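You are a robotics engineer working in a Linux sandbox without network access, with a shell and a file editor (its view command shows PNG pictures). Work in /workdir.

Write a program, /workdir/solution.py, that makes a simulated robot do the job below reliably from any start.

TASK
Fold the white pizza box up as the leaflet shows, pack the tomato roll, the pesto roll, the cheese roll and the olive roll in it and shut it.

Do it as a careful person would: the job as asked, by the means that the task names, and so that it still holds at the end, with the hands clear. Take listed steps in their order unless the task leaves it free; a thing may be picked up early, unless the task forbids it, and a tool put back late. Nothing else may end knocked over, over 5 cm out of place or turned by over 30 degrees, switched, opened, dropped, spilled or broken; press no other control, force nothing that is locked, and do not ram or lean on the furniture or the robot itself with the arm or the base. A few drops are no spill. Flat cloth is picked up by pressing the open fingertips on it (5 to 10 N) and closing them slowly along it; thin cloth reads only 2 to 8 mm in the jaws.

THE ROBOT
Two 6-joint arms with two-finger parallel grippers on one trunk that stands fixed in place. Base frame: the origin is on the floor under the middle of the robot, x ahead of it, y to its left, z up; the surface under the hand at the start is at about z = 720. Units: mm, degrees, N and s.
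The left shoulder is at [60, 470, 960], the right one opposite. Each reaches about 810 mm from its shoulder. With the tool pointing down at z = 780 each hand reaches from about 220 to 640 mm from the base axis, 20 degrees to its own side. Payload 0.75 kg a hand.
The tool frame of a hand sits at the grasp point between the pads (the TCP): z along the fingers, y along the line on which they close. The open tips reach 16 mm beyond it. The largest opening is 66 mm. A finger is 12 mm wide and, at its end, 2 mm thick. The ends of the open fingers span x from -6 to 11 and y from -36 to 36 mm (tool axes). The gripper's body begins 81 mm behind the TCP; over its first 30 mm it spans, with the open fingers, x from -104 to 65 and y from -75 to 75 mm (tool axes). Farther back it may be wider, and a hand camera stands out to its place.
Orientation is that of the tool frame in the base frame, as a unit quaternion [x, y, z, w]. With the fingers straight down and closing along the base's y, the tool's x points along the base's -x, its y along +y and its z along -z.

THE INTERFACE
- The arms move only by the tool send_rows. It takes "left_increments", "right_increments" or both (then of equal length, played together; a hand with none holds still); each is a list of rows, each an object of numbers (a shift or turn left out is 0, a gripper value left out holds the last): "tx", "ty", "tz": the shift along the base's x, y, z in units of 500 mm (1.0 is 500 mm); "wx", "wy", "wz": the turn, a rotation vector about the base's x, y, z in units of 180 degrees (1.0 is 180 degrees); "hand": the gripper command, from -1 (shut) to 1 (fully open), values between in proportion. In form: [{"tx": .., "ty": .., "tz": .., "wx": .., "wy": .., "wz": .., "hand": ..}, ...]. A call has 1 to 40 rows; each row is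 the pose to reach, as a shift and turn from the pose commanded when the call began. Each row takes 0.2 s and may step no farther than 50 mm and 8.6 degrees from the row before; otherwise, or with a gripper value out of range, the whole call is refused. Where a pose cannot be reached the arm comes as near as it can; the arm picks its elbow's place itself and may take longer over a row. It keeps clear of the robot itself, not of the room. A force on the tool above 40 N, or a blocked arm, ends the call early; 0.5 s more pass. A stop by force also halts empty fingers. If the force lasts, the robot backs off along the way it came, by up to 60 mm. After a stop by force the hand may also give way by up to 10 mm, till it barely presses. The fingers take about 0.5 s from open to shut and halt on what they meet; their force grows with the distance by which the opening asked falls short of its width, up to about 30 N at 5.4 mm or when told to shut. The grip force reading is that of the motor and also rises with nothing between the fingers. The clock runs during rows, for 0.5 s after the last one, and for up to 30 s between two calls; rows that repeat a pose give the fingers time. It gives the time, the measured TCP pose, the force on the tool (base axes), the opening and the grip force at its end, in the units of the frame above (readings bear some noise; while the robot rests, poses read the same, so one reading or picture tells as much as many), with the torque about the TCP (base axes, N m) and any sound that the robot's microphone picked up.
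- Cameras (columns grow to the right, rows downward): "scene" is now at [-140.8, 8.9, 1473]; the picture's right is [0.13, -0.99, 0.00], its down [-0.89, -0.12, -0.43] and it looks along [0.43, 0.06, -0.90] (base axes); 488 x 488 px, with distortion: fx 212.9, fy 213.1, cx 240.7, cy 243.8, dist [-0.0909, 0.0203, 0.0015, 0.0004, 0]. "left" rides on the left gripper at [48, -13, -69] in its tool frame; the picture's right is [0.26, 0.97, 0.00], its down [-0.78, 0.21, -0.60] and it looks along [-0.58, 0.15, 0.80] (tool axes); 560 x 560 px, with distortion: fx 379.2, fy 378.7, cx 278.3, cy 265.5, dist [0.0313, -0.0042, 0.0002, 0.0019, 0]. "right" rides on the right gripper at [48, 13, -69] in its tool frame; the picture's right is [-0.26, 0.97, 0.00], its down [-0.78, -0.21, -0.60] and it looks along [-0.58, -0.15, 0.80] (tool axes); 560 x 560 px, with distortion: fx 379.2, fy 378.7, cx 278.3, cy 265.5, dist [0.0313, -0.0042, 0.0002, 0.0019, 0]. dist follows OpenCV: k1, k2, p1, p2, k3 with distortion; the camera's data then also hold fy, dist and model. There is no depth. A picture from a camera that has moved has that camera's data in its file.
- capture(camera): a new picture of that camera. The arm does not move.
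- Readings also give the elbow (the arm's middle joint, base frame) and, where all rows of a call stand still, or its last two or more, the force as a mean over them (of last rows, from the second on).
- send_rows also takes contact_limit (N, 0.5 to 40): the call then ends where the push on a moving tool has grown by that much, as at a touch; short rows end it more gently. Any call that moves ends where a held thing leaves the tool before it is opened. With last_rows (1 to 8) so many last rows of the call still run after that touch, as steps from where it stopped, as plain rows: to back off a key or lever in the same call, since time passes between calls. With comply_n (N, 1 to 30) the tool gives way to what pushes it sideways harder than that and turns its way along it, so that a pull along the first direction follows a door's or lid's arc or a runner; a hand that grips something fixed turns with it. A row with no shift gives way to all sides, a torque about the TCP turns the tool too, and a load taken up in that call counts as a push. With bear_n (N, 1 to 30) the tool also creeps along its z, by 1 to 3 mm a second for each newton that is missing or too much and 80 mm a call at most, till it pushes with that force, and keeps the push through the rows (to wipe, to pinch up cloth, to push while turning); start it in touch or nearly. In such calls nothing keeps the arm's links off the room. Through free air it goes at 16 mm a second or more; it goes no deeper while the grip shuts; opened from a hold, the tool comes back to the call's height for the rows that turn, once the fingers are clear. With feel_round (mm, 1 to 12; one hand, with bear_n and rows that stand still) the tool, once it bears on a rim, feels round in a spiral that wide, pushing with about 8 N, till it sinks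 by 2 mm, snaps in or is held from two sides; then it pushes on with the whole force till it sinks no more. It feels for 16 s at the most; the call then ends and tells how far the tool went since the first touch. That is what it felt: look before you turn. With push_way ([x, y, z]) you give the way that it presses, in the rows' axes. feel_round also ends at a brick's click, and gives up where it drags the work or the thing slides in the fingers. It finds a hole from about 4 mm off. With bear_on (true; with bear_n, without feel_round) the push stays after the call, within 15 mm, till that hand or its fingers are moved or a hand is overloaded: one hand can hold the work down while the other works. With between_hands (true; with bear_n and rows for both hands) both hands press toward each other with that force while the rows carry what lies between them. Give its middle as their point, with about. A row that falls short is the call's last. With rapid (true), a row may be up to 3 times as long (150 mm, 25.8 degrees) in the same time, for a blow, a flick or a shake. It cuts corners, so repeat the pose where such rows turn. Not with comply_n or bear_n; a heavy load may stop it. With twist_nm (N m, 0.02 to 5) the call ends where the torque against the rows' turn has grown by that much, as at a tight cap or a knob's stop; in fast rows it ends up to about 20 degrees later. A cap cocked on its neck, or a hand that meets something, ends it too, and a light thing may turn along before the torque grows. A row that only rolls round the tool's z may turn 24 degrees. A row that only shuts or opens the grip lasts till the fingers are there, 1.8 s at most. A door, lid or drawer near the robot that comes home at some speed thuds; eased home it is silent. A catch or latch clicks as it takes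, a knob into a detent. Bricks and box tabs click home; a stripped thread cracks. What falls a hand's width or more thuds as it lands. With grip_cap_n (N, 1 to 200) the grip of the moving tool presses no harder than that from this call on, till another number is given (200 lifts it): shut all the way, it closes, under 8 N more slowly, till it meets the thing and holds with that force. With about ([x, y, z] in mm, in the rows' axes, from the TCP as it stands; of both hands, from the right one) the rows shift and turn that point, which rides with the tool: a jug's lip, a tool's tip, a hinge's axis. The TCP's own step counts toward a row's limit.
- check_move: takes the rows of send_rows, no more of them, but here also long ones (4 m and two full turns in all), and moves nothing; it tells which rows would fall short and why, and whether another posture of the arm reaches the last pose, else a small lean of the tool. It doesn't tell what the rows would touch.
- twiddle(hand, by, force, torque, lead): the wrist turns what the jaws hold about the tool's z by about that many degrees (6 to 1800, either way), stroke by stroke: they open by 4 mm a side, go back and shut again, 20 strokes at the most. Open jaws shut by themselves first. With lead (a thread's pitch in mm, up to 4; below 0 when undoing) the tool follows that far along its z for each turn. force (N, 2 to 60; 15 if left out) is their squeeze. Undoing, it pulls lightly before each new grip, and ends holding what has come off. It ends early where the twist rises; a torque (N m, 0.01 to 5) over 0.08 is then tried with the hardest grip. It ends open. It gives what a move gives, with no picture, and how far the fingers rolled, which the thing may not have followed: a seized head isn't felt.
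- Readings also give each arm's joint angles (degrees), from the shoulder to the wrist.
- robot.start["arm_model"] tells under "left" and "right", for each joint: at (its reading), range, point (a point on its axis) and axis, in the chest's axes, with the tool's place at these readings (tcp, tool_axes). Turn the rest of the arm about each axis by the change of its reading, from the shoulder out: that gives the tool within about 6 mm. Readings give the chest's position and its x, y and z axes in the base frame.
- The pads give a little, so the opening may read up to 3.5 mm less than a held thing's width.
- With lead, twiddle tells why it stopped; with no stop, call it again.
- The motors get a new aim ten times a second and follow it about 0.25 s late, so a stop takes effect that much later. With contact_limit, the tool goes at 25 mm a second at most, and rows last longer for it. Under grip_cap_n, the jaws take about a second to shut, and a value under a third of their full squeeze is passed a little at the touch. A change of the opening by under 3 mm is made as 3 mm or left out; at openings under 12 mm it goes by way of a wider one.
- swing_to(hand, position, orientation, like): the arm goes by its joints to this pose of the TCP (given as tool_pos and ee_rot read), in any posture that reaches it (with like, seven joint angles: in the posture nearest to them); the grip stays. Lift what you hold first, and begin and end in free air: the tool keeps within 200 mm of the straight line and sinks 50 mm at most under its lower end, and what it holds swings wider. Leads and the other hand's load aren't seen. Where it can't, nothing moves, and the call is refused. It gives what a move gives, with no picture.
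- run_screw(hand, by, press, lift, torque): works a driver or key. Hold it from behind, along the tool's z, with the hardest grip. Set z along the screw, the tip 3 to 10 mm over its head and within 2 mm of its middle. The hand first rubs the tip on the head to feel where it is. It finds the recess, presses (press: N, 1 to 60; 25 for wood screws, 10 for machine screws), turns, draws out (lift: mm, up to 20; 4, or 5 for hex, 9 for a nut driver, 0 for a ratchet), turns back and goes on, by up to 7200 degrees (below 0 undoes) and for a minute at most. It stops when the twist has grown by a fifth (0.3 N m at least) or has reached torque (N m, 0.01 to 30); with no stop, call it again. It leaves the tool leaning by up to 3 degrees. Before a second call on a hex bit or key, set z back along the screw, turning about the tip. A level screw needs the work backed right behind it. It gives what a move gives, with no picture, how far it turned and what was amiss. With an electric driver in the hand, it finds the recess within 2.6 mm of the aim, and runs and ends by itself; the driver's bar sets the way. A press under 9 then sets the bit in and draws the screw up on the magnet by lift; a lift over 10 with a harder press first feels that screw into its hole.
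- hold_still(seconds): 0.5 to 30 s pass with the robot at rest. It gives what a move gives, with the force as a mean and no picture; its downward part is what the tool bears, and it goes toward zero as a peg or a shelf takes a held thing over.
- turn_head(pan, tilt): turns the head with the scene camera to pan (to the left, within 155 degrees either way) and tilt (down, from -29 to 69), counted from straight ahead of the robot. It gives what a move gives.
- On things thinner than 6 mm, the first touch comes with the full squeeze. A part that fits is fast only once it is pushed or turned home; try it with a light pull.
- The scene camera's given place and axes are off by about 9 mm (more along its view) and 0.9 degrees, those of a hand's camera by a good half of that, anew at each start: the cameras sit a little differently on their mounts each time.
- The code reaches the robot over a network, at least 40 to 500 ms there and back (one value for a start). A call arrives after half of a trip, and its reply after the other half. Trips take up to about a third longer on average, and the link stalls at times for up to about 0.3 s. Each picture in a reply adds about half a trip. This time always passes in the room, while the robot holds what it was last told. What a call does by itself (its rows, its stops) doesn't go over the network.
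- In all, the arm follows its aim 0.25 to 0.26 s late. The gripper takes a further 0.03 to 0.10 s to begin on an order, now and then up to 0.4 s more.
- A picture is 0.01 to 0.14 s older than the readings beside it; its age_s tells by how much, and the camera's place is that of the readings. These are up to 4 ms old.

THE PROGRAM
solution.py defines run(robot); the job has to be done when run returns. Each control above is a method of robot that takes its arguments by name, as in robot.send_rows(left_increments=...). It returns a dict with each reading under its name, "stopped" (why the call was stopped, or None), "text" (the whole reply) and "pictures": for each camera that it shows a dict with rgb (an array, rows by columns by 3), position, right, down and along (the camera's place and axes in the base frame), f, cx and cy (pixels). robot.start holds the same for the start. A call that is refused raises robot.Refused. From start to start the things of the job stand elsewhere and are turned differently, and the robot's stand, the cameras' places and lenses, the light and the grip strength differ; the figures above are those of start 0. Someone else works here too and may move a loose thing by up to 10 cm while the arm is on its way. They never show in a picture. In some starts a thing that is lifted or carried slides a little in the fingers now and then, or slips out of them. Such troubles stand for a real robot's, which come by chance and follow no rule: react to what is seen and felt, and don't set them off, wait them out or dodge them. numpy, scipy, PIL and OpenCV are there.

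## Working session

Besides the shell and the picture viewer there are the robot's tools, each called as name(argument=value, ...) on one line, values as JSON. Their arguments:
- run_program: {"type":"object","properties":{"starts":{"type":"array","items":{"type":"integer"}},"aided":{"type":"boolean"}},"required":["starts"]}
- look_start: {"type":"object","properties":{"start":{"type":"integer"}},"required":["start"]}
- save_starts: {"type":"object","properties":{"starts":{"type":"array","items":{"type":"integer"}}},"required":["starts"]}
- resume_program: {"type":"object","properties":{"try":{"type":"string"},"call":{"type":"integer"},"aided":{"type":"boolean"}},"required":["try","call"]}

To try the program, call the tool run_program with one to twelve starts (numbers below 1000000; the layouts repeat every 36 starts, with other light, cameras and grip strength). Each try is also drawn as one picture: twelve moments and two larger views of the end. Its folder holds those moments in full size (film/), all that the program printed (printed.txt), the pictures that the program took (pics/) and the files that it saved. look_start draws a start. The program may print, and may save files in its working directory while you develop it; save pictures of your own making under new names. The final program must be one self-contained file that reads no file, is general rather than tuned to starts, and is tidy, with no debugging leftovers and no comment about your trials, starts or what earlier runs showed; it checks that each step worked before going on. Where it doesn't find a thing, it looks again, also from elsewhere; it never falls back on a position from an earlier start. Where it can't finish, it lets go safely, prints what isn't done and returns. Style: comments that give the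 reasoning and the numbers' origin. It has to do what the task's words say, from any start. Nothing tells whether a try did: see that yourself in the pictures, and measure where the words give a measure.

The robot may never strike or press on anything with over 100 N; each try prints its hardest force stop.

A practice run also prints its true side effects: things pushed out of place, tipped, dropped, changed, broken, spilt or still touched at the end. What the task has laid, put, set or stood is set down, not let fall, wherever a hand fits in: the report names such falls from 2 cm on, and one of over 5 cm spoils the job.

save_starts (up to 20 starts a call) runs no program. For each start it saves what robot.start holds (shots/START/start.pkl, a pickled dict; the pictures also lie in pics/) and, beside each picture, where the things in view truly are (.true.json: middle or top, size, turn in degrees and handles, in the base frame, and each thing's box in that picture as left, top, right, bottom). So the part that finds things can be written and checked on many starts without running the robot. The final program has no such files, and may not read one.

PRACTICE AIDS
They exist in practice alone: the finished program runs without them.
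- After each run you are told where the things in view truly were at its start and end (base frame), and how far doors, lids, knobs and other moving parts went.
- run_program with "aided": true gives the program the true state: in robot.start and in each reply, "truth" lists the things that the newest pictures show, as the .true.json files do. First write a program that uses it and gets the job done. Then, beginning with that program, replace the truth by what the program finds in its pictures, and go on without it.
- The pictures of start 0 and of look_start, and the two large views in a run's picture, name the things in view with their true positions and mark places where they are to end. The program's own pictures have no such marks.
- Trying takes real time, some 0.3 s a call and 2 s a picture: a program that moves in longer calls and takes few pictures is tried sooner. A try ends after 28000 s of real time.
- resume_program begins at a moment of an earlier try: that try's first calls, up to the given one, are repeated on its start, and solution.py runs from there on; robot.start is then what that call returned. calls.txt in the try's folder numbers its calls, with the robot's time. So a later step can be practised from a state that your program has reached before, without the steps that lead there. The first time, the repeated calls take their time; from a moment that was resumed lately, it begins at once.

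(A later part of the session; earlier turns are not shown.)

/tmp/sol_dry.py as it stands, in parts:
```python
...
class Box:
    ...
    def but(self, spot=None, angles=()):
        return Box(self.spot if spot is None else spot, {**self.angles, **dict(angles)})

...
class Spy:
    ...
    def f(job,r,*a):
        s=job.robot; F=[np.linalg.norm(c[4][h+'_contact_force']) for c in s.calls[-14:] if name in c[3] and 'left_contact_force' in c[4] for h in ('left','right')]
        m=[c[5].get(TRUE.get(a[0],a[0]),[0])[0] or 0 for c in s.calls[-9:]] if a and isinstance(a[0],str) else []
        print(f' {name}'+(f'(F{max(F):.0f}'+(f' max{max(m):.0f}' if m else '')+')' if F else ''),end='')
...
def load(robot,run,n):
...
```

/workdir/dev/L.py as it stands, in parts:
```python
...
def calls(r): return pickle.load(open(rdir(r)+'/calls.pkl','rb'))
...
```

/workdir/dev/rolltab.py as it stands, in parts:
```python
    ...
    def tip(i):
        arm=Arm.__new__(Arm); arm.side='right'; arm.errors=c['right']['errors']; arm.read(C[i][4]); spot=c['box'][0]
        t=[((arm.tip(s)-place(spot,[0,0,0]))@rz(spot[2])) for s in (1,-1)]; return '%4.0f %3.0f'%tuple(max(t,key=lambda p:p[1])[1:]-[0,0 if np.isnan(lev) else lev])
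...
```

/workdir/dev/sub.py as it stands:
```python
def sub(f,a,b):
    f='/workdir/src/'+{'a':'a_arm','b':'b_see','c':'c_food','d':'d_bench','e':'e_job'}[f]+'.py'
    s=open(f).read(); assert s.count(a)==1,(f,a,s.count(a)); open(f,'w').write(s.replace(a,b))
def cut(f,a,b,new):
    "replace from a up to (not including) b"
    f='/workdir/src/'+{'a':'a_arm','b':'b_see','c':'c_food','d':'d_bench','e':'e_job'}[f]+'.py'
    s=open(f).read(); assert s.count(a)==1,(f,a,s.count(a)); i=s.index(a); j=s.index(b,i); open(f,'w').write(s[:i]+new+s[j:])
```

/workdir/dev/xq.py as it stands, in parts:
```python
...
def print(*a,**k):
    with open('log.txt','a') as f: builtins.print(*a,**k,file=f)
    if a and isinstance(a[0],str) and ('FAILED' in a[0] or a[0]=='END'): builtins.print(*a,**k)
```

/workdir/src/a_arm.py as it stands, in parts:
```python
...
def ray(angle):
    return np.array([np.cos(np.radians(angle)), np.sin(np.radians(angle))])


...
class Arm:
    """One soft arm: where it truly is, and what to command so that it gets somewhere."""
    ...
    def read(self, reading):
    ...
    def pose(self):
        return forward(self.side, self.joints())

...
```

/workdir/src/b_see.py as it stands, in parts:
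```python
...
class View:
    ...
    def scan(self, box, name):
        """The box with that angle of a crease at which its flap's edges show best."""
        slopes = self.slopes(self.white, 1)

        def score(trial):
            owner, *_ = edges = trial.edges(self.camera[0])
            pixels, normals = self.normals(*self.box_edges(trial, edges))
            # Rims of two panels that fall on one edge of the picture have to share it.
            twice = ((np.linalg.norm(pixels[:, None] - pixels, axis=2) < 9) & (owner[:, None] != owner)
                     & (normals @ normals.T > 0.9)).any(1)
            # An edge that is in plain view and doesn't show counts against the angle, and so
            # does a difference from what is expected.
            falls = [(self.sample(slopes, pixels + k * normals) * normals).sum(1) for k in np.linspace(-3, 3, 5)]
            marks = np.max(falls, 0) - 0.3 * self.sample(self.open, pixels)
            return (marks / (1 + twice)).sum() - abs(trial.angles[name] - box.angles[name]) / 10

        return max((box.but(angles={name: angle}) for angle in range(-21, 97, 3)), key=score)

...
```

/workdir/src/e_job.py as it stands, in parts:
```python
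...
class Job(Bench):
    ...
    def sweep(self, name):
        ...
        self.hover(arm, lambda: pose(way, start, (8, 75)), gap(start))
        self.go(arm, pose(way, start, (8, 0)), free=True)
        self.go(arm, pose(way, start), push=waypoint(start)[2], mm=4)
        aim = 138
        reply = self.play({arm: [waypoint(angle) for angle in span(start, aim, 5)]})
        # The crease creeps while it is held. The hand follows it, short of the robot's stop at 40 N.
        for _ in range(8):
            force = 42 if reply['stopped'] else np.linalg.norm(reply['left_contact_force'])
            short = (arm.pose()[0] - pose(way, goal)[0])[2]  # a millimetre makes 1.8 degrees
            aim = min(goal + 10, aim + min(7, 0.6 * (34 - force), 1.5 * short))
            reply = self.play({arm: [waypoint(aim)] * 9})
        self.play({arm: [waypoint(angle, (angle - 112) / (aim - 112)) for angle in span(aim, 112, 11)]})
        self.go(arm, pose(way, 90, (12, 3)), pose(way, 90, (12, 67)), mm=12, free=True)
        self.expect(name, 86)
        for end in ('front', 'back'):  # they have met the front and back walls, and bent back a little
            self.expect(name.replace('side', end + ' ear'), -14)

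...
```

run_program(starts=[163,165,146,147,150,152,157,160,162,166], aided=true)

```text
start 163: the program ran to its end; ended at 1260 s after 651 calls; force stops 2, the hardest at 46 N; side effects: none; picture: runs/117_start163/film.png
truly, at the start (base frame, mm): white pizza box middle [538.0, 346.0, 721.0], turned 5.0 degrees; tomato roll middle [553.0, -86.0, 742.0], turned -78.0 degrees; white pizza box inside top [538.0, 347.0, 723.0], turned 5.0 degrees; pesto roll middle [535.0, 2.0, 742.0], turned 2.0 degrees; cheese roll middle [459.0, -105.0, 742.0], turned 82.0 degrees; olive roll middle [441.0, -17.0, 742.0], turned 162.0 degrees; serving board middle [497.0, -51.0, 726.0], turned -78.0 degrees; white pizza box left front ear middle [424.0, 216.0, 721.0], turned to -0.0 degrees (shut 90.0, open 0.0); white pizza box left side middle [414.0, 336.0, 721.0], turned to 0.0 degrees (shut 90.0, open 0.0); white pizza box front wall middle [548.0, 226.0, 721.0], turned to -0.0 degrees (shut 90.0, open 0.0); white pizza box wall top middle [551.0, 198.0, 721.0], turned to -0.0 degrees (shut 90.0, open 0.0); white pizza box inner wall middle [553.0, 169.0, 721.0], turned to -0.0 degrees (shut 90.0, open 0.0); white pizza box left back ear middle [405.0, 454.0, 721.0], turned to 0.0 degrees (shut 90.0, open 0.0); white pizza box back wall middle [529.0, 465.0, 721.0], turned to -0.0 degrees (shut 90.0, open 0.0); white pizza box right front ear middle [672.0, 236.0, 721.0], turned to -0.0 degrees (shut 90.0, open 0.0); white pizza box right side middle [663.0, 356.0, 721.0], turned to 0.0 degrees (shut 90.0, open 0.0)
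truly, at the end (base frame, mm): white pizza box middle [437.0, 199.0, 721.0], turned -2.0 degrees; white pizza box back wall middle [440.0, 295.0, 747.0], turned to 87.6 degrees (shut 90.0, open 0.0); white pizza box lid middle [437.0, 207.0, 769.0], turned to 94.5 degrees (shut 90.0, open 0.0); white pizza box left lid wing middle [342.0, 207.0, 749.0], turned to 88.1 degrees (shut 90.0, open 0.0); white pizza box left side middle [338.0, 202.0, 747.0], turned to 90.0 degrees (shut 90.0, open 0.0); white pizza box right lid wing middle [532.0, 201.0, 749.0], turned to 88.0 degrees (shut 90.0, open 0.0); white pizza box right side middle [536.0, 197.0, 747.0], turned to 89.9 degrees (shut 90.0, open 0.0); white pizza box wall top middle [434.0, 108.0, 773.0], turned to 86.0 degrees (shut 90.0, open 0.0)
truly, parts that move: white pizza box left front ear turns from 90 (shut) to 0 (open) degrees: -0 at the start, -42.1 to 150 on the way, 89.6 at the end; white pizza box left side turns from 90 (shut) to 0 (open) degrees: 0 at the start, 0 to 151.5 on the way, 90 at the end; white pizza box front wall turns from 90 (shut) to 0 (open) degrees: -0 at the start, -1.7 to 90.4 on the way, 89.5 at the end; white pizza box wall top turns from 90 (shut) to 0 (open) degrees: -0 at the start, -0.1 to 96.2 on the way, 86 at the end; white pizza box inner wall turns from 90 (shut) to 0 (open) degrees: -0 at the start, -0.1 to 110 on the way, 93.2 at the end; white pizza box left back ear turns from 90 (shut) to 0 (open) degrees: 0 at the start, -42.6 to 157.6 on the way, 89.5 at the end; white pizza box back wall turns from 90 (shut) to 0 (open) degrees: -0 at the start, -1.7 to 90.5 on the way, 87.6 at the end; white pizza box right front ear turns from 90 (shut) to 0 (open) degrees: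 -0 at the start, -59.1 to 148 on the way, 89.6 at the end
END [437.0, 199.0] y-2 WT86 BW88 L94 FS90 FWG88 FBE90 NS90 NWG88 NBE90

start 165: the program ran to its end; ended at 1252 s after 600 calls; force stops 1, the hardest at 40 N; side effects: none; picture: runs/117_start165/film.png
truly, at the start (base frame, mm): white pizza box middle [533.0, 305.0, 721.0], turned -2.0 degrees; tomato roll middle [514.0, 36.0, 742.0], turned 7.0 degrees; white pizza box inside top [533.0, 307.0, 723.0], turned -2.0 degrees; pesto roll middle [425.0, 25.0, 742.0], turned 87.0 degrees; cheese roll middle [525.0, -59.0, 742.0], turned 167.0 degrees; olive roll middle [436.0, -70.0, 742.0], turned -113.0 degrees; white pizza box left front ear middle [405.0, 189.0, 721.0], turned to -0.0 degrees (shut 90.0, open 0.0); white pizza box left side middle [409.0, 309.0, 721.0], turned to 0.0 degrees (shut 90.0, open 0.0); white pizza box front wall middle [530.0, 185.0, 721.0], turned to -0.0 degrees (shut 90.0, open 0.0); white pizza box left back ear middle [412.0, 428.0, 721.0], turned to 0.0 degrees (shut 90.0, open 0.0); white pizza box wall top middle [529.0, 156.0, 721.0], turned to -0.0 degrees (shut 90.0, open 0.0); serving board middle [475.0, -17.0, 726.0], turned 7.0 degrees; white pizza box inner wall middle [528.0, 128.0, 721.0], turned to -0.0 degrees (shut 90.0, open 0.0); white pizza box back wall middle [537.0, 425.0, 721.0], turned to -0.0 degrees (shut 90.0, open 0.0); white pizza box left lid wing middle [426.0, 546.0, 721.0], turned to 0.0 degrees (shut 90.0, open 0.0); white pizza box right front ear middle [654.0, 181.0, 721.0], turned to -0.0 degrees (shut 90.0, open 0.0)
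truly, at the end (base frame, mm): white pizza box middle [434.0, 229.0, 721.0], turned -1.0 degrees; white pizza box back wall middle [437.0, 325.0, 747.0], turned to 87.6 degrees (shut 90.0, open 0.0); white pizza box lid middle [434.0, 236.0, 769.0], turned to 94.5 degrees (shut 90.0, open 0.0); white pizza box left lid wing middle [339.0, 236.0, 749.0], turned to 88.0 degrees (shut 90.0, open 0.0); white pizza box left side middle [335.0, 232.0, 747.0], turned to 89.9 degrees (shut 90.0, open 0.0); white pizza box right lid wing middle [530.0, 231.0, 749.0], turned to 88.0 degrees (shut 90.0, open 0.0); white pizza box right side middle [533.0, 227.0, 747.0], turned to 90.0 degrees (shut 90.0, open 0.0); white pizza box wall top middle [432.0, 138.0, 773.0], turned to 89.8 degrees (shut 90.0, open 0.0); white pizza box left front ear middle [362.0, 140.0, 747.0], turned to 89.6 degrees (shut 90.0, open 0.0); white pizza box lid flap middle [432.0, 147.0, 745.0], turned to 85.3 degrees (shut 90.0, open 0.0); white pizza box front wall middle [432.0, 135.0, 747.0], turned to 89.4 degrees (shut 90.0, open 0.0)
truly, parts that move: white pizza box left front ear turns from 90 (shut) to 0 (open) degrees: -0 at the start, -27.8 to 153.1 on the way, 89.6 at the end; white pizza box left side turns from 90 (shut) to 0 (open) degrees: 0 at the start, 0 to 148 on the way, 89.9 at the end; white pizza box front wall turns from 90 (shut) to 0 (open) degrees: -0 at the start, -1.6 to 90.5 on the way, 89.4 at the end; white pizza box left back ear turns from 90 (shut) to 0 (open) degrees: 0 at the start, -27.9 to 157.3 on the way, 89.5 at the end; white pizza box wall top turns from 90 (shut) to 0 (open) degrees: -0 at the start, -0.2 to 97.5 on the way, 89.8 at the end; white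 pizza box inner wall turns from 90 (shut) to 0 (open) degrees: -0 at the start, -0 to 109.2 on the way, 89.4 at the end; white pizza box back wall turns from 90 (shut) to 0 (open) degrees: -0 at the start, -1.3 to 90.5 on the way, 87.6 at the end; white pizza box left lid wing turns from 90 (shut) to 0 (open) degrees: 0 at the start, 0 to 151.7 on the way, 88 at the end
END [434.0, 229.0] y-1 WT90 BW88 L94 FS90 FWG88 FBE90 NS90 NWG88 NFE90 NBE90

start 146: the program ran to its end; ended at 1318 s after 695 calls; force stops 1, the hardest at 50 N; side effects: none; picture: runs/117_start146/film.png
truly, at the start (base frame, mm): white pizza box middle [366.0, 168.0, 721.0], turned -3.0 degrees; tomato roll middle [321.0, -292.0, 742.0], turned -149.0 degrees; white pizza box inside top [366.0, 170.0, 723.0], turned -3.0 degrees; pesto roll middle [398.0, -246.0, 742.0], turned -69.0 degrees; cheese roll middle [272.0, -209.0, 742.0], turned 11.0 degrees; olive roll middle [349.0, -163.0, 742.0], turned 91.0 degrees; white pizza box left front ear middle [235.0, 55.0, 721.0], turned to -0.0 degrees (shut 90.0, open 0.0); teal gym shorts middle [659.0, -324.0, 754.0], its own corners (two of the hem, then the upper outer ends) [[613.0, -314.0, 721.0], [622.0, -443.0, 721.0], [726.0, -443.0, 725.0], [752.0, -294.0, 722.0]], the middle of its top edge [679.0, -400.0, 721.0], 18% lying open; white pizza box front wall middle [360.0, 48.0, 721.0], turned to -0.0 degrees (shut 90.0, open 0.0); serving board middle [335.0, -227.0, 726.0], turned -149.0 degrees; white pizza box left side middle [242.0, 175.0, 721.0], turned to 0.0 degrees (shut 90.0, open 0.0); white pizza box wall top middle [358.0, 19.0, 721.0], turned to -0.0 degrees (shut 90.0, open 0.0); white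 pizza box inner wall middle [356.0, -9.0, 721.0], turned to -0.0 degrees (shut 90.0, open 0.0); white pizza box right front ear middle [484.0, 41.0, 721.0], turned to -0.0 degrees (shut 90.0, open 0.0); white pizza box left back ear middle [249.0, 294.0, 721.0], turned to 0.0 degrees (shut 90.0, open 0.0); white pizza box right side middle [491.0, 161.0, 721.0], turned to 0.0 degrees (shut 90.0, open 0.0)
truly, at the end (base frame, mm): white pizza box middle [418.0, 44.0, 721.0], turned -1.0 degrees; serving board middle [341.0, -233.0, 726.0], turned -149.0 degrees; white pizza box back wall middle [420.0, 139.0, 747.0], turned to 87.6 degrees (shut 90.0, open 0.0)
truly, parts that move: white pizza box left front ear turns from 90 (shut) to 0 (open) degrees: -0 at the start, -27.8 to 154.4 on the way, 89.6 at the end; white pizza box front wall turns from 90 (shut) to 0 (open) degrees: -0 at the start, -1.8 to 90.5 on the way, 89.4 at the end; white pizza box left side turns from 90 (shut) to 0 (open) degrees: 0 at the start, 0 to 147.6 on the way, 89.6 at the end; white pizza box wall top turns from 90 (shut) to 0 (open) degrees: -0 at the start, -0.2 to 97.4 on the way, 87.7 at the end; white pizza box inner wall turns from 90 (shut) to 0 (open) degrees: -0 at the start, -0 to 109.4 on the way, 91.5 at the end; white pizza box right front ear turns from 90 (shut) to 0 (open) degrees: -0 at the start, -37.8 to 152.3 on the way, 89.6 at the end; white pizza box left back ear turns from 90 (shut) to 0 (open) degrees: 0 at the start, -27.8 to 154.5 on the way, 89.5 at the end; white pizza box right side turns from 90 (shut) to 0 (open) degrees: 0 at the start, 0 to 150.7 on the way, 89.9 at the end
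END [418.0, 44.0] y-1 BW88 NBE90

start 147: the program ran to its end; ended at 564 s after 284 calls; force stops 1, the hardest at 50 N; side effects: none; picture: runs/117_start147/film.png
truly, at the start (base frame, mm): white pizza box middle [356.0, 199.0, 721.0], turned -27.0 degrees; tomato roll middle [274.0, -241.0, 742.0], turned 101.0 degrees; white pizza box inside top [357.0, 200.0, 723.0], turned -27.0 degrees; pesto roll middle [292.0, -329.0, 742.0], turned -179.0 degrees; cheese roll middle [368.0, -223.0, 742.0], turned -99.0 degrees; olive roll middle [386.0, -311.0, 742.0], turned -19.0 degrees; serving board middle [330.0, -276.0, 726.0], turned 101.0 degrees; white pizza box inner wall middle [275.0, 42.0, 721.0], turned to -0.0 degrees (shut 90.0, open 0.0); white pizza box wall top middle [288.0, 67.0, 721.0], turned to -0.0 degrees (shut 90.0, open 0.0); white pizza box front wall middle [301.0, 93.0, 721.0], turned to -0.0 degrees (shut 90.0, open 0.0); white pizza box right front ear middle [412.0, 35.0, 721.0], turned to -0.0 degrees (shut 90.0, open 0.0); teal gym shorts middle [659.0, -324.0, 754.0], its own corners (two of the hem, then the upper outer ends) [[613.0, -314.0, 721.0], [622.0, -443.0, 721.0], [726.0, -442.0, 725.0], [752.0, -294.0, 722.0]], the middle of its top edge [679.0, -400.0, 721.0], 18% lying open; white pizza box left front ear middle [190.0, 149.0, 721.0], turned to -0.0 degrees (shut 90.0, open 0.0); white pizza box right side middle [467.0, 142.0, 721.0], turned to 0.0 degrees (shut 90.0, open 0.0); white pizza box left side middle [245.0, 256.0, 721.0], turned to 0.0 degrees (shut 90.0, open 0.0); white pizza box back wall middle [411.0, 305.0, 721.0], turned to -0.0 degrees (shut 90.0, open 0.0)
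truly, at the end (base frame, mm): white pizza box middle [416.0, 257.0, 722.0], turned -1.0 degrees; tomato roll middle [274.0, -241.0, 742.0], turned 101.0 degrees; white pizza box inside top [416.0, 259.0, 723.0], turned -1.0 degrees; pesto roll middle [292.0, -329.0, 742.0], turned -179.0 degrees; cheese roll middle [368.0, -223.0, 742.0], turned -99.0 degrees; olive roll middle [386.0, -311.0, 742.0], turned -19.0 degrees; white pizza box left back ear middle [345.0, 350.0, 748.0], turned to 87.6 degrees (shut 90.0, open 0.0); white pizza box left lid wing middle [304.0, 496.0, 722.0], turned to 0.0 degrees (shut 90.0, open 0.0); white pizza box lid middle [418.0, 491.0, 721.0], turned to -0.0 degrees (shut 90.0, open 0.0); white pizza box back wall middle [417.0, 377.0, 721.0], turned to 0.1 degrees (shut 90.0, open 0.0); white pizza box lid flap middle [419.0, 601.0, 722.0], turned to 0.0 degrees (shut 90.0, open 0.0); white pizza box left side middle [316.0, 258.0, 747.0], turned to 88.0 degrees (shut 90.0, open 0.0); white pizza box right back ear middle [536.0, 370.0, 744.0], turned to -34.6 degrees (shut 90.0, open 0.0); white pizza box right lid wing middle [533.0, 493.0, 722.0], turned to 0.0 degrees (shut 90.0, open 0.0); serving board middle [330.0, -276.0, 726.0], turned 101.0 degrees; white pizza box right side middle [519.0, 256.0, 747.0], turned to 81.8 degrees (shut 90.0, open 0.0)
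truly, parts that move: white pizza box inner wall turns from 90 (shut) to 0 (open) degrees: -0 at the start, -0 to 1.3 on the way, 0.2 at the end; white pizza box wall top turns from 90 (shut) to 0 (open) degrees: -0 at the start, -0.1 to 0.7 on the way, -0 at the end; white pizza box front wall turns from 90 (shut) to 0 (open) degrees: -0 at the start, -2.2 to 0.5 on the way, -0.3 at the end; white pizza box right front ear turns from 90 (shut) to 0 (open) degrees: -0 at the start, -67.8 to -0 on the way, -35.1 at the end; white pizza box left front ear turns from 90 (shut) to 0 (open) degrees: -0 at the start, -25.1 to 154.8 on the way, 87.3 at the end; white pizza box right side turns from 90 (shut) to 0 (open) degrees: 0 at the start, 0 to 159.1 on the way, 81.8 at the end; white pizza box left side turns from 90 (shut) to 0 (open) degrees: 0 at the start, 0 to 146.6 on the way, 88 at the end; white pizza box back wall turns from 90 (shut) to 0 (open) degrees: -0 at the start, -0.4 to 0.4 on the way, 0.1 at the end

FAILED 284 GiveUp('the far front ear is not to be seen') ['turn_in_ears:1487', 'fold:1324', 'g:1918', 'look:1082'] [416.0, 257.0] y-1 FS82 FBE-35 NS88 NBE88

start 150: the program ran to its end; ended at 1189 s after 612 calls; force stops 2, the hardest at 40 N; side effects: none; picture: runs/117_start150/film.png
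truly, at the start (base frame, mm): white pizza box middle [422.0, 221.0, 721.0], turned 16.0 degrees; tomato roll middle [261.0, -94.0, 742.0], turned 93.0 degrees; white pizza box inside top [422.0, 222.0, 723.0], turned 16.0 degrees; pesto roll middle [265.0, -184.0, 742.0], turned 173.0 degrees; cheese roll middle [357.0, -90.0, 742.0], turned -107.0 degrees; olive roll middle [361.0, -180.0, 742.0], turned -27.0 degrees; white pizza box front wall middle [456.0, 106.0, 721.0], turned to -0.0 degrees (shut 90.0, open 0.0); white pizza box left front ear middle [337.0, 70.0, 721.0], turned to -0.0 degrees (shut 90.0, open 0.0); white pizza box wall top middle [464.0, 78.0, 721.0], turned to -0.0 degrees (shut 90.0, open 0.0); white pizza box left side middle [303.0, 185.0, 721.0], turned to 0.0 degrees (shut 90.0, open 0.0); white pizza box inner wall middle [472.0, 51.0, 721.0], turned to -0.0 degrees (shut 90.0, open 0.0); serving board middle [311.0, -137.0, 726.0], turned 93.0 degrees; white pizza box right front ear middle [576.0, 141.0, 721.0], turned to -0.0 degrees (shut 90.0, open 0.0); white pizza box right side middle [542.0, 256.0, 721.0], turned to 0.0 degrees (shut 90.0, open 0.0); white pizza box back wall middle [388.0, 336.0, 721.0], turned to -0.0 degrees (shut 90.0, open 0.0); white pizza box left back ear middle [269.0, 300.0, 721.0], turned to 0.0 degrees (shut 90.0, open 0.0)
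truly, at the end (base frame, mm): white pizza box middle [418.0, 102.0, 721.0], turned 1.0 degrees; white pizza box left back ear middle [346.0, 193.0, 747.0], turned to 89.5 degrees (shut 90.0, open 0.0); white pizza box back wall middle [417.0, 198.0, 747.0], turned to 87.6 degrees (shut 90.0, open 0.0); white pizza box lid middle [418.0, 110.0, 769.0], turned to 94.5 degrees (shut 90.0, open 0.0); serving board middle [318.0, -128.0, 726.0], turned 94.0 degrees
truly, parts that move: white pizza box front wall turns from 90 (shut) to 0 (open) degrees: -0 at the start, -0.5 to 90.6 on the way, 89.4 at the end; white pizza box left front ear turns from 90 (shut) to 0 (open) degrees: -0 at the start, -27.6 to 151.2 on the way, 89.6 at the end; white pizza box wall top turns from 90 (shut) to 0 (open) degrees: -0 at the start, -0.2 to 97.7 on the way, 88.3 at the end; white pizza box left side turns from 90 (shut) to 0 (open) degrees: 0 at the start, 0 to 147.4 on the way, 89.6 at the end; white pizza box inner wall turns from 90 (shut) to 0 (open) degrees: -0 at the start, -0 to 109.2 on the way, 90.9 at the end; white pizza box right front ear turns from 90 (shut) to 0 (open) degrees: -0 at the start, -38 to 154.8 on the way, 89.6 at the end; white pizza box right side turns from 90 (shut) to 0 (open) degrees: 0 at the start, 0 to 150.8 on the way, 90 at the end; white pizza box back wall turns from 90 (shut) to 0 (open) degrees: -0 at the start, -0.3 to 90.5 on the way, 87.6 at the end
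END [418.0, 102.0] y1 BW88 L94 FBE90 NBE90

start 152: the program ran to its end; ended at 612 s after 319 calls; force stops 2, the hardest at 46 N; side effects: roll board was pushed out of place; picture: runs/117_start152/film.png
truly, at the start (base frame, mm): white pizza box middle [421.0, 351.0, 721.0], turned -11.0 degrees; tomato roll middle [512.0, -45.0, 742.0], turned -7.0 degrees; white pizza box inside top [422.0, 353.0, 723.0], turned -11.0 degrees; pesto roll middle [422.0, -33.0, 742.0], turned 73.0 degrees; cheese roll middle [499.0, -140.0, 742.0], turned 153.0 degrees; olive roll middle [410.0, -128.0, 742.0], turned -127.0 degrees; serving board middle [461.0, -87.0, 726.0], turned -7.0 degrees; white pizza box back wall middle [445.0, 469.0, 721.0], turned to -0.0 degrees (shut 90.0, open 0.0); white pizza box right side middle [544.0, 327.0, 721.0], turned to 0.0 degrees (shut 90.0, open 0.0); white pizza box left side middle [299.0, 375.0, 721.0], turned to 0.0 degrees (shut 90.0, open 0.0); white pizza box front wall middle [398.0, 234.0, 721.0], turned to -0.0 degrees (shut 90.0, open 0.0); white pizza box right back ear middle [567.0, 444.0, 721.0], turned to 0.0 degrees (shut 90.0, open 0.0); white pizza box wall top middle [393.0, 205.0, 721.0], turned to -0.0 degrees (shut 90.0, open 0.0); white pizza box left back ear middle [322.0, 492.0, 721.0], turned to 0.0 degrees (shut 90.0, open 0.0); white pizza box right front ear middle [520.0, 209.0, 721.0], turned to -0.0 degrees (shut 90.0, open 0.0); white pizza box left front ear middle [276.0, 258.0, 721.0], turned to -0.0 degrees (shut 90.0, open 0.0)
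truly, at the end (base frame, mm): white pizza box middle [412.0, 255.0, 722.0], turned -1.0 degrees; tomato roll middle [454.0, -224.0, 742.0], turned -6.0 degrees; white pizza box inside top [412.0, 257.0, 723.0], turned -1.0 degrees; pesto roll middle [365.0, -215.0, 742.0], turned 74.0 degrees; cheese roll middle [445.0, -320.0, 742.0], turned 154.0 degrees; olive roll middle [355.0, -311.0, 742.0], turned -126.0 degrees; white pizza box left back ear middle [342.0, 348.0, 748.0], turned to 87.9 degrees (shut 90.0, open 0.0); white pizza box left lid wing middle [301.0, 494.0, 722.0], turned to 0.0 degrees (shut 90.0, open 0.0); white pizza box lid middle [415.0, 489.0, 721.0], turned to -0.0 degrees (shut 90.0, open 0.0); white pizza box back wall middle [413.0, 375.0, 722.0], turned to 0.0 degrees (shut 90.0, open 0.0); white pizza box lid flap middle [417.0, 599.0, 722.0], turned to 0.0 degrees (shut 90.0, open 0.0); white pizza box right back ear middle [531.0, 368.0, 745.0], turned to -33.0 degrees (shut 90.0, open 0.0); white pizza box left side middle [312.0, 257.0, 747.0], turned to 88.3 degrees (shut 90.0, open 0.0); white pizza box right lid wing middle [530.0, 491.0, 722.0], turned to 0.1 degrees (shut 90.0, open 0.0); serving board middle [405.0, -268.0, 726.0], turned -6.0 degrees; white pizza box right side middle [514.0, 254.0, 747.0], turned to 82.8 degrees (shut 90.0, open 0.0)
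truly, parts that move: white pizza box back wall turns from 90 (shut) to 0 (open) degrees: -0 at the start, -0.3 to 0.3 on the way, 0 at the end; white pizza box right side turns from 90 (shut) to 0 (open) degrees: 0 at the start, 0 to 158.8 on the way, 82.8 at the end; white pizza box left side turns from 90 (shut) to 0 (open) degrees: 0 at the start, 0 to 148.5 on the way, 88.3 at the end; white pizza box front wall turns from 90 (shut) to 0 (open) degrees: -0 at the start, -2.5 to 0.3 on the way, 0 at the end; white pizza box right back ear turns from 90 (shut) to 0 (open) degrees: 0 at the start, -66.8 to 0.1 on the way, -33 at the end; white pizza box wall top turns from 90 (shut) to 0 (open) degrees: -0 at the start, -0.1 to 0.6 on the way, -0.1 at the end; white pizza box left back ear turns from 90 (shut) to 0 (open) degrees: 0 at the start, -30.1 to 155 on the way, 87.9 at the end; white pizza box right front ear turns from 90 (shut) to 0 (open) degrees: -0 at the start, -66.4 to -0 on the way, -33.3 at the end

FAILED 319 GiveUp('the far front ear is not to be seen') ['turn_in_ears:1487', 'fold:1324', 'g:1918', 'look:1082'] [412.0, 255.0] y-1 FS83 FBE-33 NS88 NBE88

start 157: the program ran to its end; ended at 1247 s after 667 calls; force stops 0; side effects: none; picture: runs/117_start157/film.png
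truly, at the start (base frame, mm): white pizza box middle [471.0, 300.0, 721.0], turned -10.0 degrees; tomato roll middle [304.0, -18.0, 742.0], turned 88.0 degrees; white pizza box inside top [471.0, 302.0, 723.0], turned -10.0 degrees; pesto roll middle [302.0, -108.0, 742.0], turned 168.0 degrees; cheese roll middle [400.0, -21.0, 742.0], turned -112.0 degrees; olive roll middle [398.0, -110.0, 742.0], turned -32.0 degrees; serving board middle [351.0, -64.0, 726.0], turned 88.0 degrees; white pizza box inner wall middle [440.0, 126.0, 721.0], turned to -0.0 degrees (shut 90.0, open 0.0); white pizza box left side middle [348.0, 322.0, 721.0], turned to 0.0 degrees (shut 90.0, open 0.0); white pizza box front wall middle [450.0, 182.0, 721.0], turned to -0.0 degrees (shut 90.0, open 0.0); white pizza box left front ear middle [327.0, 204.0, 721.0], turned to -0.0 degrees (shut 90.0, open 0.0); white pizza box wall top middle [445.0, 154.0, 721.0], turned to -0.0 degrees (shut 90.0, open 0.0); white pizza box back wall middle [492.0, 418.0, 721.0], turned to -0.0 degrees (shut 90.0, open 0.0); white pizza box left back ear middle [369.0, 440.0, 721.0], turned to 0.0 degrees (shut 90.0, open 0.0); white pizza box right side middle [594.0, 278.0, 721.0], turned to 0.0 degrees (shut 90.0, open 0.0); white pizza box right front ear middle [572.0, 160.0, 721.0], turned to -0.0 degrees (shut 90.0, open 0.0)
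truly, at the end (base frame, mm): white pizza box middle [422.0, 169.0, 721.0], turned -1.0 degrees; white pizza box back wall middle [423.0, 264.0, 747.0], turned to 87.6 degrees (shut 90.0, open 0.0); white pizza box lid middle [422.0, 176.0, 769.0], turned to 94.5 degrees (shut 90.0, open 0.0); white pizza box left lid wing middle [327.0, 175.0, 749.0], turned to 88.0 degrees (shut 90.0, open 0.0); white pizza box left side middle [323.0, 170.0, 747.0], turned to 89.6 degrees (shut 90.0, open 0.0); white pizza box right lid wing middle [517.0, 172.0, 749.0], turned to 88.0 degrees (shut 90.0, open 0.0); white pizza box right side middle [521.0, 168.0, 747.0], turned to 90.0 degrees (shut 90.0, open 0.0)
truly, parts that move: white pizza box inner wall turns from 90 (shut) to 0 (open) degrees: -0 at the start, -0 to 110 on the way, 89.8 at the end; white pizza box left side turns from 90 (shut) to 0 (open) degrees: 0 at the start, 0 to 147.7 on the way, 89.6 at the end; white pizza box front wall turns from 90 (shut) to 0 (open) degrees: -0 at the start, -4.4 to 90.5 on the way, 89.4 at the end; white pizza box left front ear turns from 90 (shut) to 0 (open) degrees: -0 at the start, -27.8 to 154.8 on the way, 89.6 at the end; white pizza box wall top turns from 90 (shut) to 0 (open) degrees: -0 at the start, -0.1 to 97.8 on the way, 89.4 at the end; white pizza box back wall turns from 90 (shut) to 0 (open) degrees: -0 at the start, -0.7 to 90.5 on the way, 87.6 at the end; white pizza box left back ear turns from 90 (shut) to 0 (open) degrees: 0 at the start, -27.8 to 154.6 on the way, 89.5 at the end; white pizza box right side turns from 90 (shut) to 0 (open) degrees: 0 at the start, 0 to 158.4 on the way, 90 at the end
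END [422.0, 169.0] y-1 BW88 L94 FS90 FWG88 FBE90 NS90 NWG88 NBE90

start 160: the program ran to its end; ended at 1358 s after 645 calls; force stops 1, the hardest at 40 N; side effects: none; picture: runs/117_start160/film.png
truly, at the start (base frame, mm): white pizza box middle [413.0, 190.0, 721.0], turned 13.0 degrees; tomato roll middle [386.0, -220.0, 742.0], turned 136.0 degrees; white pizza box inside top [412.0, 192.0, 723.0], turned 13.0 degrees; pesto roll middle [450.0, -283.0, 742.0], turned -144.0 degrees; cheese roll middle [453.0, -152.0, 742.0], turned -64.0 degrees; olive roll middle [517.0, -215.0, 742.0], turned 16.0 degrees; white pizza box left side middle [291.0, 162.0, 721.0], turned to 0.0 degrees (shut 90.0, open 0.0); white pizza box left front ear middle [319.0, 45.0, 721.0], turned to -0.0 degrees (shut 90.0, open 0.0); white pizza box front wall middle [440.0, 74.0, 721.0], turned to -0.0 degrees (shut 90.0, open 0.0); white pizza box wall top middle [447.0, 46.0, 721.0], turned to -0.0 degrees (shut 90.0, open 0.0); white pizza box inner wall middle [453.0, 18.0, 721.0], turned to -0.0 degrees (shut 90.0, open 0.0); white pizza box left back ear middle [264.0, 278.0, 721.0], turned to 0.0 degrees (shut 90.0, open 0.0); white pizza box back wall middle [385.0, 307.0, 721.0], turned to -0.0 degrees (shut 90.0, open 0.0); serving board middle [452.0, -218.0, 726.0], turned 136.0 degrees; white pizza box right side middle [534.0, 219.0, 721.0], turned to 0.0 degrees (shut 90.0, open 0.0); white pizza box right front ear middle [561.0, 102.0, 721.0], turned to -0.0 degrees (shut 90.0, open 0.0)
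truly, at the end (base frame, mm): serving board middle [452.0, -221.0, 726.0], turned 135.0 degrees; white pizza box left back ear middle [380.0, 163.0, 747.0], turned to 89.5 degrees (shut 90.0, open 0.0); white pizza box back wall middle [449.0, 145.0, 747.0], turned to 87.6 degrees (shut 90.0, open 0.0)
truly, parts that move: white pizza box left side turns from 90 (shut) to 0 (open) degrees: 0 at the start, 0 to 147 on the way, 89.6 at the end; white pizza box left front ear turns from 90 (shut) to 0 (open) degrees: -0 at the start, -26.2 to 154.2 on the way, 89.6 at the end; white pizza box front wall turns from 90 (shut) to 0 (open) degrees: -0 at the start, -2.5 to 90.5 on the way, 89.4 at the end; white pizza box wall top turns from 90 (shut) to 0 (open) degrees: -0 at the start, -0.1 to 97.9 on the way, 88.2 at the end; white pizza box inner wall turns from 90 (shut) to 0 (open) degrees: -0 at the start, -0.1 to 108.6 on the way, 90.9 at the end; white pizza box left back ear turns from 90 (shut) to 0 (open) degrees: 0 at the start, -26.6 to 156.5 on the way, 89.5 at the end; white pizza box back wall turns from 90 (shut) to 0 (open) degrees: -0 at the start, -0.7 to 90.5 on the way, 87.6 at the end; white pizza box right side turns from 90 (shut) to 0 (open) degrees: 0 at the start, 0 to 150.3 on the way, 90 at the end
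END [418.0, 54.0] y-19 BW88 NBE90

start 162: the program ran to its end; ended at 1177 s after 598 calls; force stops 3, the hardest at 51 N; side effects: none; picture: runs/117_start162/film.png
truly, at the start (base frame, mm): white pizza box middle [471.0, 305.0, 721.0], turned 34.0 degrees; tomato roll middle [430.0, 16.0, 742.0], turned 36.0 degrees; white pizza box inside top [470.0, 306.0, 723.0], turned 34.0 degrees; pesto roll middle [357.0, -38.0, 742.0], turned 116.0 degrees; cheese roll middle [487.0, -62.0, 742.0], turned -164.0 degrees; olive roll middle [414.0, -115.0, 742.0], turned -84.0 degrees; serving board middle [422.0, -50.0, 726.0], turned 36.0 degrees; white pizza box left side middle [367.0, 236.0, 721.0], turned to 0.0 degrees (shut 90.0, open 0.0); white pizza box left back ear middle [301.0, 335.0, 721.0], turned to 0.0 degrees (shut 90.0, open 0.0); white pizza box left front ear middle [434.0, 136.0, 721.0], turned to -0.0 degrees (shut 90.0, open 0.0); white pizza box back wall middle [405.0, 405.0, 721.0], turned to -0.0 degrees (shut 90.0, open 0.0); white pizza box left lid wing middle [244.0, 439.0, 721.0], turned to 0.0 degrees (shut 90.0, open 0.0); white pizza box front wall middle [537.0, 205.0, 721.0], turned to -0.0 degrees (shut 90.0, open 0.0); white pizza box wall top middle [553.0, 181.0, 721.0], turned to -0.0 degrees (shut 90.0, open 0.0); white pizza box inner wall middle [569.0, 157.0, 721.0], turned to -0.0 degrees (shut 90.0, open 0.0); white pizza box lid middle [341.0, 500.0, 721.0], turned to 0.0 degrees (shut 90.0, open 0.0)
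truly, at the end (base frame, mm): white pizza box left back ear middle [342.0, 313.0, 747.0], turned to 89.5 degrees (shut 90.0, open 0.0); white pizza box back wall middle [413.0, 317.0, 747.0], turned to 87.6 degrees (shut 90.0, open 0.0); white pizza box lid middle [412.0, 229.0, 769.0], turned to 94.5 degrees (shut 90.0, open 0.0); white pizza box left lid wing middle [317.0, 227.0, 749.0], turned to 88.0 degrees (shut 90.0, open 0.0); white pizza box left side middle [313.0, 222.0, 747.0], turned to 89.6 degrees (shut 90.0, open 0.0); white pizza box right lid wing middle [507.0, 225.0, 749.0], turned to 88.0 degrees (shut 90.0, open 0.0); white pizza box right side middle [511.0, 221.0, 747.0], turned to 89.8 degrees (shut 90.0, open 0.0); white pizza box wall top middle [411.0, 130.0, 773.0], turned to 88.0 degrees (shut 90.0, open 0.0); white pizza box lid flap middle [411.0, 139.0, 745.0], turned to 85.3 degrees (shut 90.0, open 0.0); white pizza box inner wall middle [411.0, 134.0, 748.0], turned to 91.2 degrees (shut 90.0, open 0.0); white pizza box front wall middle [411.0, 127.0, 747.0], turned to 89.4 degrees (shut 90.0, open 0.0)
truly, parts that move: white pizza box left side turns from 90 (shut) to 0 (open) degrees: 0 at the start, 0 to 148.5 on the way, 89.6 at the end; white pizza box left back ear turns from 90 (shut) to 0 (open) degrees: 0 at the start, -30.3 to 155.4 on the way, 89.5 at the end; white pizza box left front ear turns from 90 (shut) to 0 (open) degrees: -0 at the start, -29.8 to 150.4 on the way, 89.6 at the end; white pizza box back wall turns from 90 (shut) to 0 (open) degrees: -0 at the start, -0.9 to 90.5 on the way, 87.6 at the end; white pizza box left lid wing turns from 90 (shut) to 0 (open) degrees: 0 at the start, 0 to 151.7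 on the way, 88 at the end; white pizza box front wall turns from 90 (shut) to 0 (open) degrees: -0 at the start, -1.1 to 90.5 on the way, 89.4 at the end; white pizza box wall top turns from 90 (shut) to 0 (open) degrees: -0 at the start, -0.1 to 97.6 on the way, 88 at the end; white pizza box inner wall turns from 90 (shut) to 0 (open) degrees: -0 at the start, -0 to 109.8 on the way, 91.2 at the end
END [412.0, 221.0] y-1 WT88 BW88 L94 FS90 FWG88 FBE90 NS90 NWG88 NFE90 NBE90

start 166: the program ran to its end; ended at 1321 s after 635 calls; force stops 4, the hardest at 45 N; side effects: none; picture: runs/117_start166/film.png
truly, at the start (base frame, mm): white pizza box middle [455.0, 323.0, 721.0], turned 21.0 degrees; tomato roll middle [405.0, -11.0, 742.0], turned 38.0 degrees; white pizza box inside top [454.0, 325.0, 723.0], turned 21.0 degrees; pesto roll middle [334.0, -67.0, 742.0], turned 118.0 degrees; cheese roll middle [464.0, -86.0, 742.0], turned -162.0 degrees; olive roll middle [394.0, -142.0, 742.0], turned -82.0 degrees; serving board middle [399.0, -76.0, 726.0], turned 38.0 degrees; white pizza box left side middle [338.0, 279.0, 721.0], turned to 0.0 degrees (shut 90.0, open 0.0); white pizza box left front ear middle [381.0, 167.0, 721.0], turned to -0.0 degrees (shut 90.0, open 0.0); white pizza box front wall middle [497.0, 211.0, 721.0], turned to -0.0 degrees (shut 90.0, open 0.0); white pizza box left back ear middle [296.0, 390.0, 721.0], turned to 0.0 degrees (shut 90.0, open 0.0); white pizza box back wall middle [412.0, 435.0, 721.0], turned to -0.0 degrees (shut 90.0, open 0.0); white pizza box wall top middle [507.0, 184.0, 721.0], turned to -0.0 degrees (shut 90.0, open 0.0); white pizza box inner wall middle [517.0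, 158.0, 721.0], turned to -0.0 degrees (shut 90.0, open 0.0); white pizza box right side middle [571.0, 367.0, 721.0], turned to 0.0 degrees (shut 90.0, open 0.0); white pizza box right front ear middle [614.0, 255.0, 721.0], turned to -0.0 degrees (shut 90.0, open 0.0)
truly, at the end (base frame, mm): white pizza box left back ear middle [352.0, 286.0, 747.0], turned to 89.5 degrees (shut 90.0, open 0.0); white pizza box back wall middle [423.0, 287.0, 747.0], turned to 87.6 degrees (shut 90.0, open 0.0); white pizza box lid middle [418.0, 199.0, 769.0], turned to 94.5 degrees (shut 90.0, open 0.0); white pizza box left lid wing middle [323.0, 201.0, 749.0], turned to 88.0 degrees (shut 90.0, open 0.0); white pizza box left side middle [318.0, 197.0, 747.0], turned to 89.6 degrees (shut 90.0, open 0.0); white pizza box right lid wing middle [513.0, 191.0, 749.0], turned to 88.0 degrees (shut 90.0, open 0.0); white pizza box right side middle [516.0, 186.0, 747.0], turned to 90.0 degrees (shut 90.0, open 0.0); white pizza box wall top middle [413.0, 101.0, 773.0], turned to 85.7 degrees (shut 90.0, open 0.0)
truly, parts that move: white pizza box left side turns from 90 (shut) to 0 (open) degrees: 0 at the start, 0 to 147.6 on the way, 89.6 at the end; white pizza box left front ear turns from 90 (shut) to 0 (open) degrees: -0 at the start, -27.8 to 154.5 on the way, 89.6 at the end; white pizza box front wall turns from 90 (shut) to 0 (open) degrees: -0 at the start, -1.3 to 90.5 on the way, 89.5 at the end; white pizza box left back ear turns from 90 (shut) to 0 (open) degrees: 0 at the start, -27.8 to 154.9 on the way, 89.5 at the end; white pizza box back wall turns from 90 (shut) to 0 (open) degrees: -0 at the start, -1.2 to 90.5 on the way, 87.6 at the end; white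 pizza box wall top turns from 90 (shut) to 0 (open) degrees: -0 at the start, -0.2 to 97.6 on the way, 85.7 at the end; white pizza box inner wall turns from 90 (shut) to 0 (open) degrees: -0 at the start, -0 to 108.9 on the way, 93.5 at the end; white pizza box right side turns from 90 (shut) to 0 (open) degrees: 0 at the start, 0 to 155.6 on the way, 90 at the end
END [417.0, 192.0] y-3 WT86 BW88 L94 FS90 FWG88 FBE90 NS90 NWG88 NBE90
```

```bash
cd /workdir; cat > dev/sweeptab.py <<'E'
exec(open('/workdir/dev/L.py').read())
for d in sorted(glob.glob(f'/workdir/runs/{sys.argv[1]}_*')):
    C=pickle.load(open(d+'/calls.pkl','rb')); CK={int(f.split('_')[-1][:-4]):f for f in glob.glob(d+'/ck_*.pkl')}
    for k in ('right side','left side')[:int(sys.argv[2])]:
        I=[c for c in C if 'sweep' in c[3] and (c[5].get(k,[0])[0] or 0)>125]
        if not I: continue
        ck=pickle.load(open(CK[max(n for n in CK if n<I[0][0])],'rb')); o=[]
        for c in [I[i] for i in (0,1,2,3,5,-1) if i<len(I)]:
            arm=Arm.__new__(Arm); arm.side='left'; arm.errors=ck['left']['errors']; arm.read(c[4])
            o.append(f"{c[5][k][0]:.0f}/{arm.tip()[2]-720:.0f}/F{np.linalg.norm(c[4]['left_contact_force']):.0f}")
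        print(d[-3:],k[0],*o)
E
python3 dev/sweeptab.py 117 1; grep -h -o -E "(FS|NS)[89][0-9]/[^;]*;" runs/117_*/log.txt | tr '\n' ' '; python3 dev/rolltab.py 117; grep -h -E "^  !| ! " runs/117_*/log.txt | grep -o "! .*" | grep -v -E "held thing|click" | sed -E 's/! [0-9]+ //; s/in row [0-9]+//' | cut -c1-75| sort | uniq -c
```

```text
146 r 138/30/F19 142/28/F17 145/27/F18 147/26/F18 148/25/F21 151/24/F18
147 r 139/32/F23 143/30/F15 146/29/F20 148/27/F21 151/25/F21 159/21/F15
150 r 138/30/F14 141/29/F18 145/27/F21 147/26/F20 148/25/F20 151/24/F18
152 r 139/32/F22 144/30/F20 146/29/F22 148/27/F23 151/26/F22 159/21/F13
157 r 139/32/F23 144/30/F20 146/28/F23 148/27/F21 150/26/F22 158/21/F12
160 r 137/31/F15 142/28/F18 145/26/F20 147/25/F20 149/24/F18 150/24/F19
162 r 138/30/F19 142/28/F18 144/27/F17 147/26/F19 148/25/F19 150/24/F17
163 r 138/32/F22 143/30/F20 146/28/F21 148/27/F20 150/26/F22 157/22/F17
165 r 139/31/F19 143/29/F17 146/27/F20 147/26/F19 148/25/F22 151/24/F20
166 r 137/31/F15 142/29/F19 145/27/F21 148/26/F21 150/25/F21 156/22/F17
FS89/90 FFE-15/-18 FBE-18/-18; NS88/88 NFE-14/-13 NBE-14/-13; FS94/94 FFE0/-35 FBE3/-35; NS89/88 NFE-11/-11 NBE-14/-12; FS89/90 FFE-15/-18 FBE-17/-18; NS90/88 NFE-12/-13 NBE-16/-13; FS94/94 FFE6/-33 FBE-21/-33; NS89/89 NFE-12/-14 NBE-14/-14; FS93/93 FFE-31/-31 FBE-20/-31; NS88/88 NFE-13/-13 NBE-14/-13; FS89/90 FFE-15/-18 FBE-19/-19; NS88/88 NFE-15/-12 NBE-12/-12; FS88/89 FFE-14/-16 FBE-18/-17; NS88/89 NFE-15/-14 NBE-14/-14; FS92/92 FFE-18/-28 FBE-28/-28; NS91/90 NFE-20/-20 NBE-21/-20; FS90/90 FFE-21/-19 FBE-18/-19; NS88/88 NFE-13/-13 NBE-14/-13; FS92/92 FFE-15/-27 FBE-27/-27; NS87/88 NFE-14/-13 NBE-13/-13; 117 146  lev-0.5  88  86  19 |  -86  76  89   7  29 |  -74  44  87  87  42 |  -81  40  88  90  54 | F11
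117 150  lev-0.9  88  85  14 |  -91  73  88   6  21 |  -73  47  91  90  31 |  -82  42  88  97  44 | F13
117 157  lev-0.2  88  86  17 |  -87  75  88   6  26 |  -73  45  89  89  36 |  -81  43  88  97  45 | F12
117 160  lev-0.7  88  86  16 |  -89  74  89   6  24 |  -75  45  90  90  34 |  -83  42  88  97  45 | F12
117 162  lev-2.5  88  86  18 |  -90  75  87   6  27 |  -75  45  90  92  36 |  -83  44  88  97  44 | F12
117 163  lev-2.0  90  86  18 |  -88  75  88   6  26 |  -75  45  88  93  35 |  -81  49  83  81  40 | F12
117 165  lev-0.1  88  86  14 |  -87  75  89   6  22 |  -72  45  90  94  32 |  -80  42  88  97  45 | F12
117 166  lev-0.1  87  86  17 |  -85  75  90   6  26 |  -72  44  90  90  36 |  -81  41  88  97  47 | F13
      1 ['drag_board', 'drag'] stopped  (right hand): the force on the tool passed 
      9 ['fold', 'nip'] stopped  (left hand): the force on the tool passed  []
      6 ['fold', 'nip'] stopped  (left hand): the force on the tool passed i []
```

```bash
cd /workdir && python3 - <<'E'
exec(open('/workdir/dev/sub.py').read())
sub('e','''            short = (arm.pose()[0] - pose(way, goal)[0])[2]  # a millimetre makes 1.8 degrees
            aim = min(goal + 10, aim + min(7, 0.6 * (34 - force), 1.5 * short))
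''','''            # A millimetre makes 1.8 degrees; a leaning finger presses with its lower corner.
            short = (arm.pose()[0] - pose(way, goal)[0])[2] - 6 * abs(ray(way[2])[1])
            aim = min(goal + 10, aim + min(7, 0.6 * (34 - force), 1.5 * short))
''')
sub('b','''        return max((box.but(angles={name: angle}) for angle in range(-21, 97, 3)), key=score)''',
'''        least = -45 if name.endswith('ear') else -21  # ears get bent back as their side is folded
        return max((box.but(angles={name: angle}) for angle in range(least, 97, 3)), key=score)''')
E
grep -h "drag_board', 'drag" -B1 -A1 runs/117_*/log.txt | cut -c1-400; grep -h -o "lift_lid[^;]*;" runs/117_*/log.txt | tr '\n' ' '; grep -h -o "close_lid[^;]*;" runs/117_*/log.txt | tr '\n' ' '; grep -c survey_box runs/117_*/log.txt | tr '\n' ' '; tail -3 runs/117_start147/log.txt | cut -c1-400
```

```text
== shut ck590 t1269 
 drag_box(F24) 601lookl [ 8 10 -1]; drag_box(F24) 612lookl [1 7 0]; 615board [ 401. -297.  -44.] [398.0, -301.0];  ! 626 ['drag_board', 'drag'] stopped in row 3 (right hand): the force on the tool passed  []
 drag_board(F21) 629board [ 407. -291.  -44.] [402.0, -295.0]; drag_board(F34) 643board [ 455. -216.  -45.] [452.0, -221.0];
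lift_lid(F27 max0) 477lookl [-2  8  1] BW35/34 L-1/nan LF15/nan; lift_lid(F20 max0) 407lookl [-2 -3 -1] BW35/34 L-1/nan LF19/nan; lift_lid(F26 max0) 421lookl [-2  5  0] BW35/33 L0/nan LF12/nan; lift_lid(F31 max0) 417lookl [ 1  6 -1] BW34/34 L-1/nan LF12/nan; lift_lid(F28 max0) 393lookl [ 4 -3 -1] BW34/34 L-1/nan LF15/nan; lift_lid(F27 max0) 441lookl [-3  3  1] BW34/34 L-1/nan LF12/nan; lift_lid(F29 max0) 394lookl [-5  4  0] BW34/34 L-1/nan LF12/nan; lift_lid(F28 max0) 432lookl [-2  6  0] BW34/33 L1/nan LF18/nan; close_lid(F19) 651lookl [ 2 10  1] L94/92 BW88/nan LF90/88; close_lid(F20) 582lookl [-2 -3 -1] L95/92 BW88/nan LF90/88; close_lid(F20) 595lookl [1 5 0] L95/93 BW87/nan LF90/87; close_lid(F20) 590lookl [ 3  7 -1] L93/92 BW88/nan LF90/88; close_lid(F19) 568lookl [ 5 -3 -1] L94/93 BW87/nan LF52/86; close_lid(F20) 619lookl [0 4 1] L93/92 BW88/nan LF90/88; close_lid(F20) 568lookl [-4  2  0] L92/93 BW87/nan LF90/87; close_lid(F22) 605lookl [-1  5 -1] L93/92 BW89/nan LF53/88; runs/117_start146/log.txt:1 runs/117_start147/log.txt:2 runs/117_start150/log.txt:1 runs/117_start152/log.txt:2 runs/117_start157/log.txt:1 runs/117_start160/log.txt:1 runs/117_start162/log.txt:1 runs/117_start163/log.txt:1 runs/117_start165/log.txt:1 runs/117_start166/log.txt:1 == raise_sides ck195 t370 
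 carry_by_side(F23) 205lookl [-5 -2  0]; survey_box 221lookr [-7 -2  0]; bend(F25 max155) 237lookl [-9 -1  0] NFE86/87; bend(F24 max158) 249lookl [-6 -1  0] NBE89/88; bend(F21 max-35) survey_box survey_box
FAILED 284 GiveUp('the far front ear is not to be seen') ['turn_in_ears:1487', 'fold:1324', 'g:1918', 'look:1082'] [416.0, 257.0] y-1 FS82 FBE-35 NS88 NBE88
```

```bash
cd /workdir && dev/mk turn_in_ears 117_start147 249
```

```text
(no output)
```

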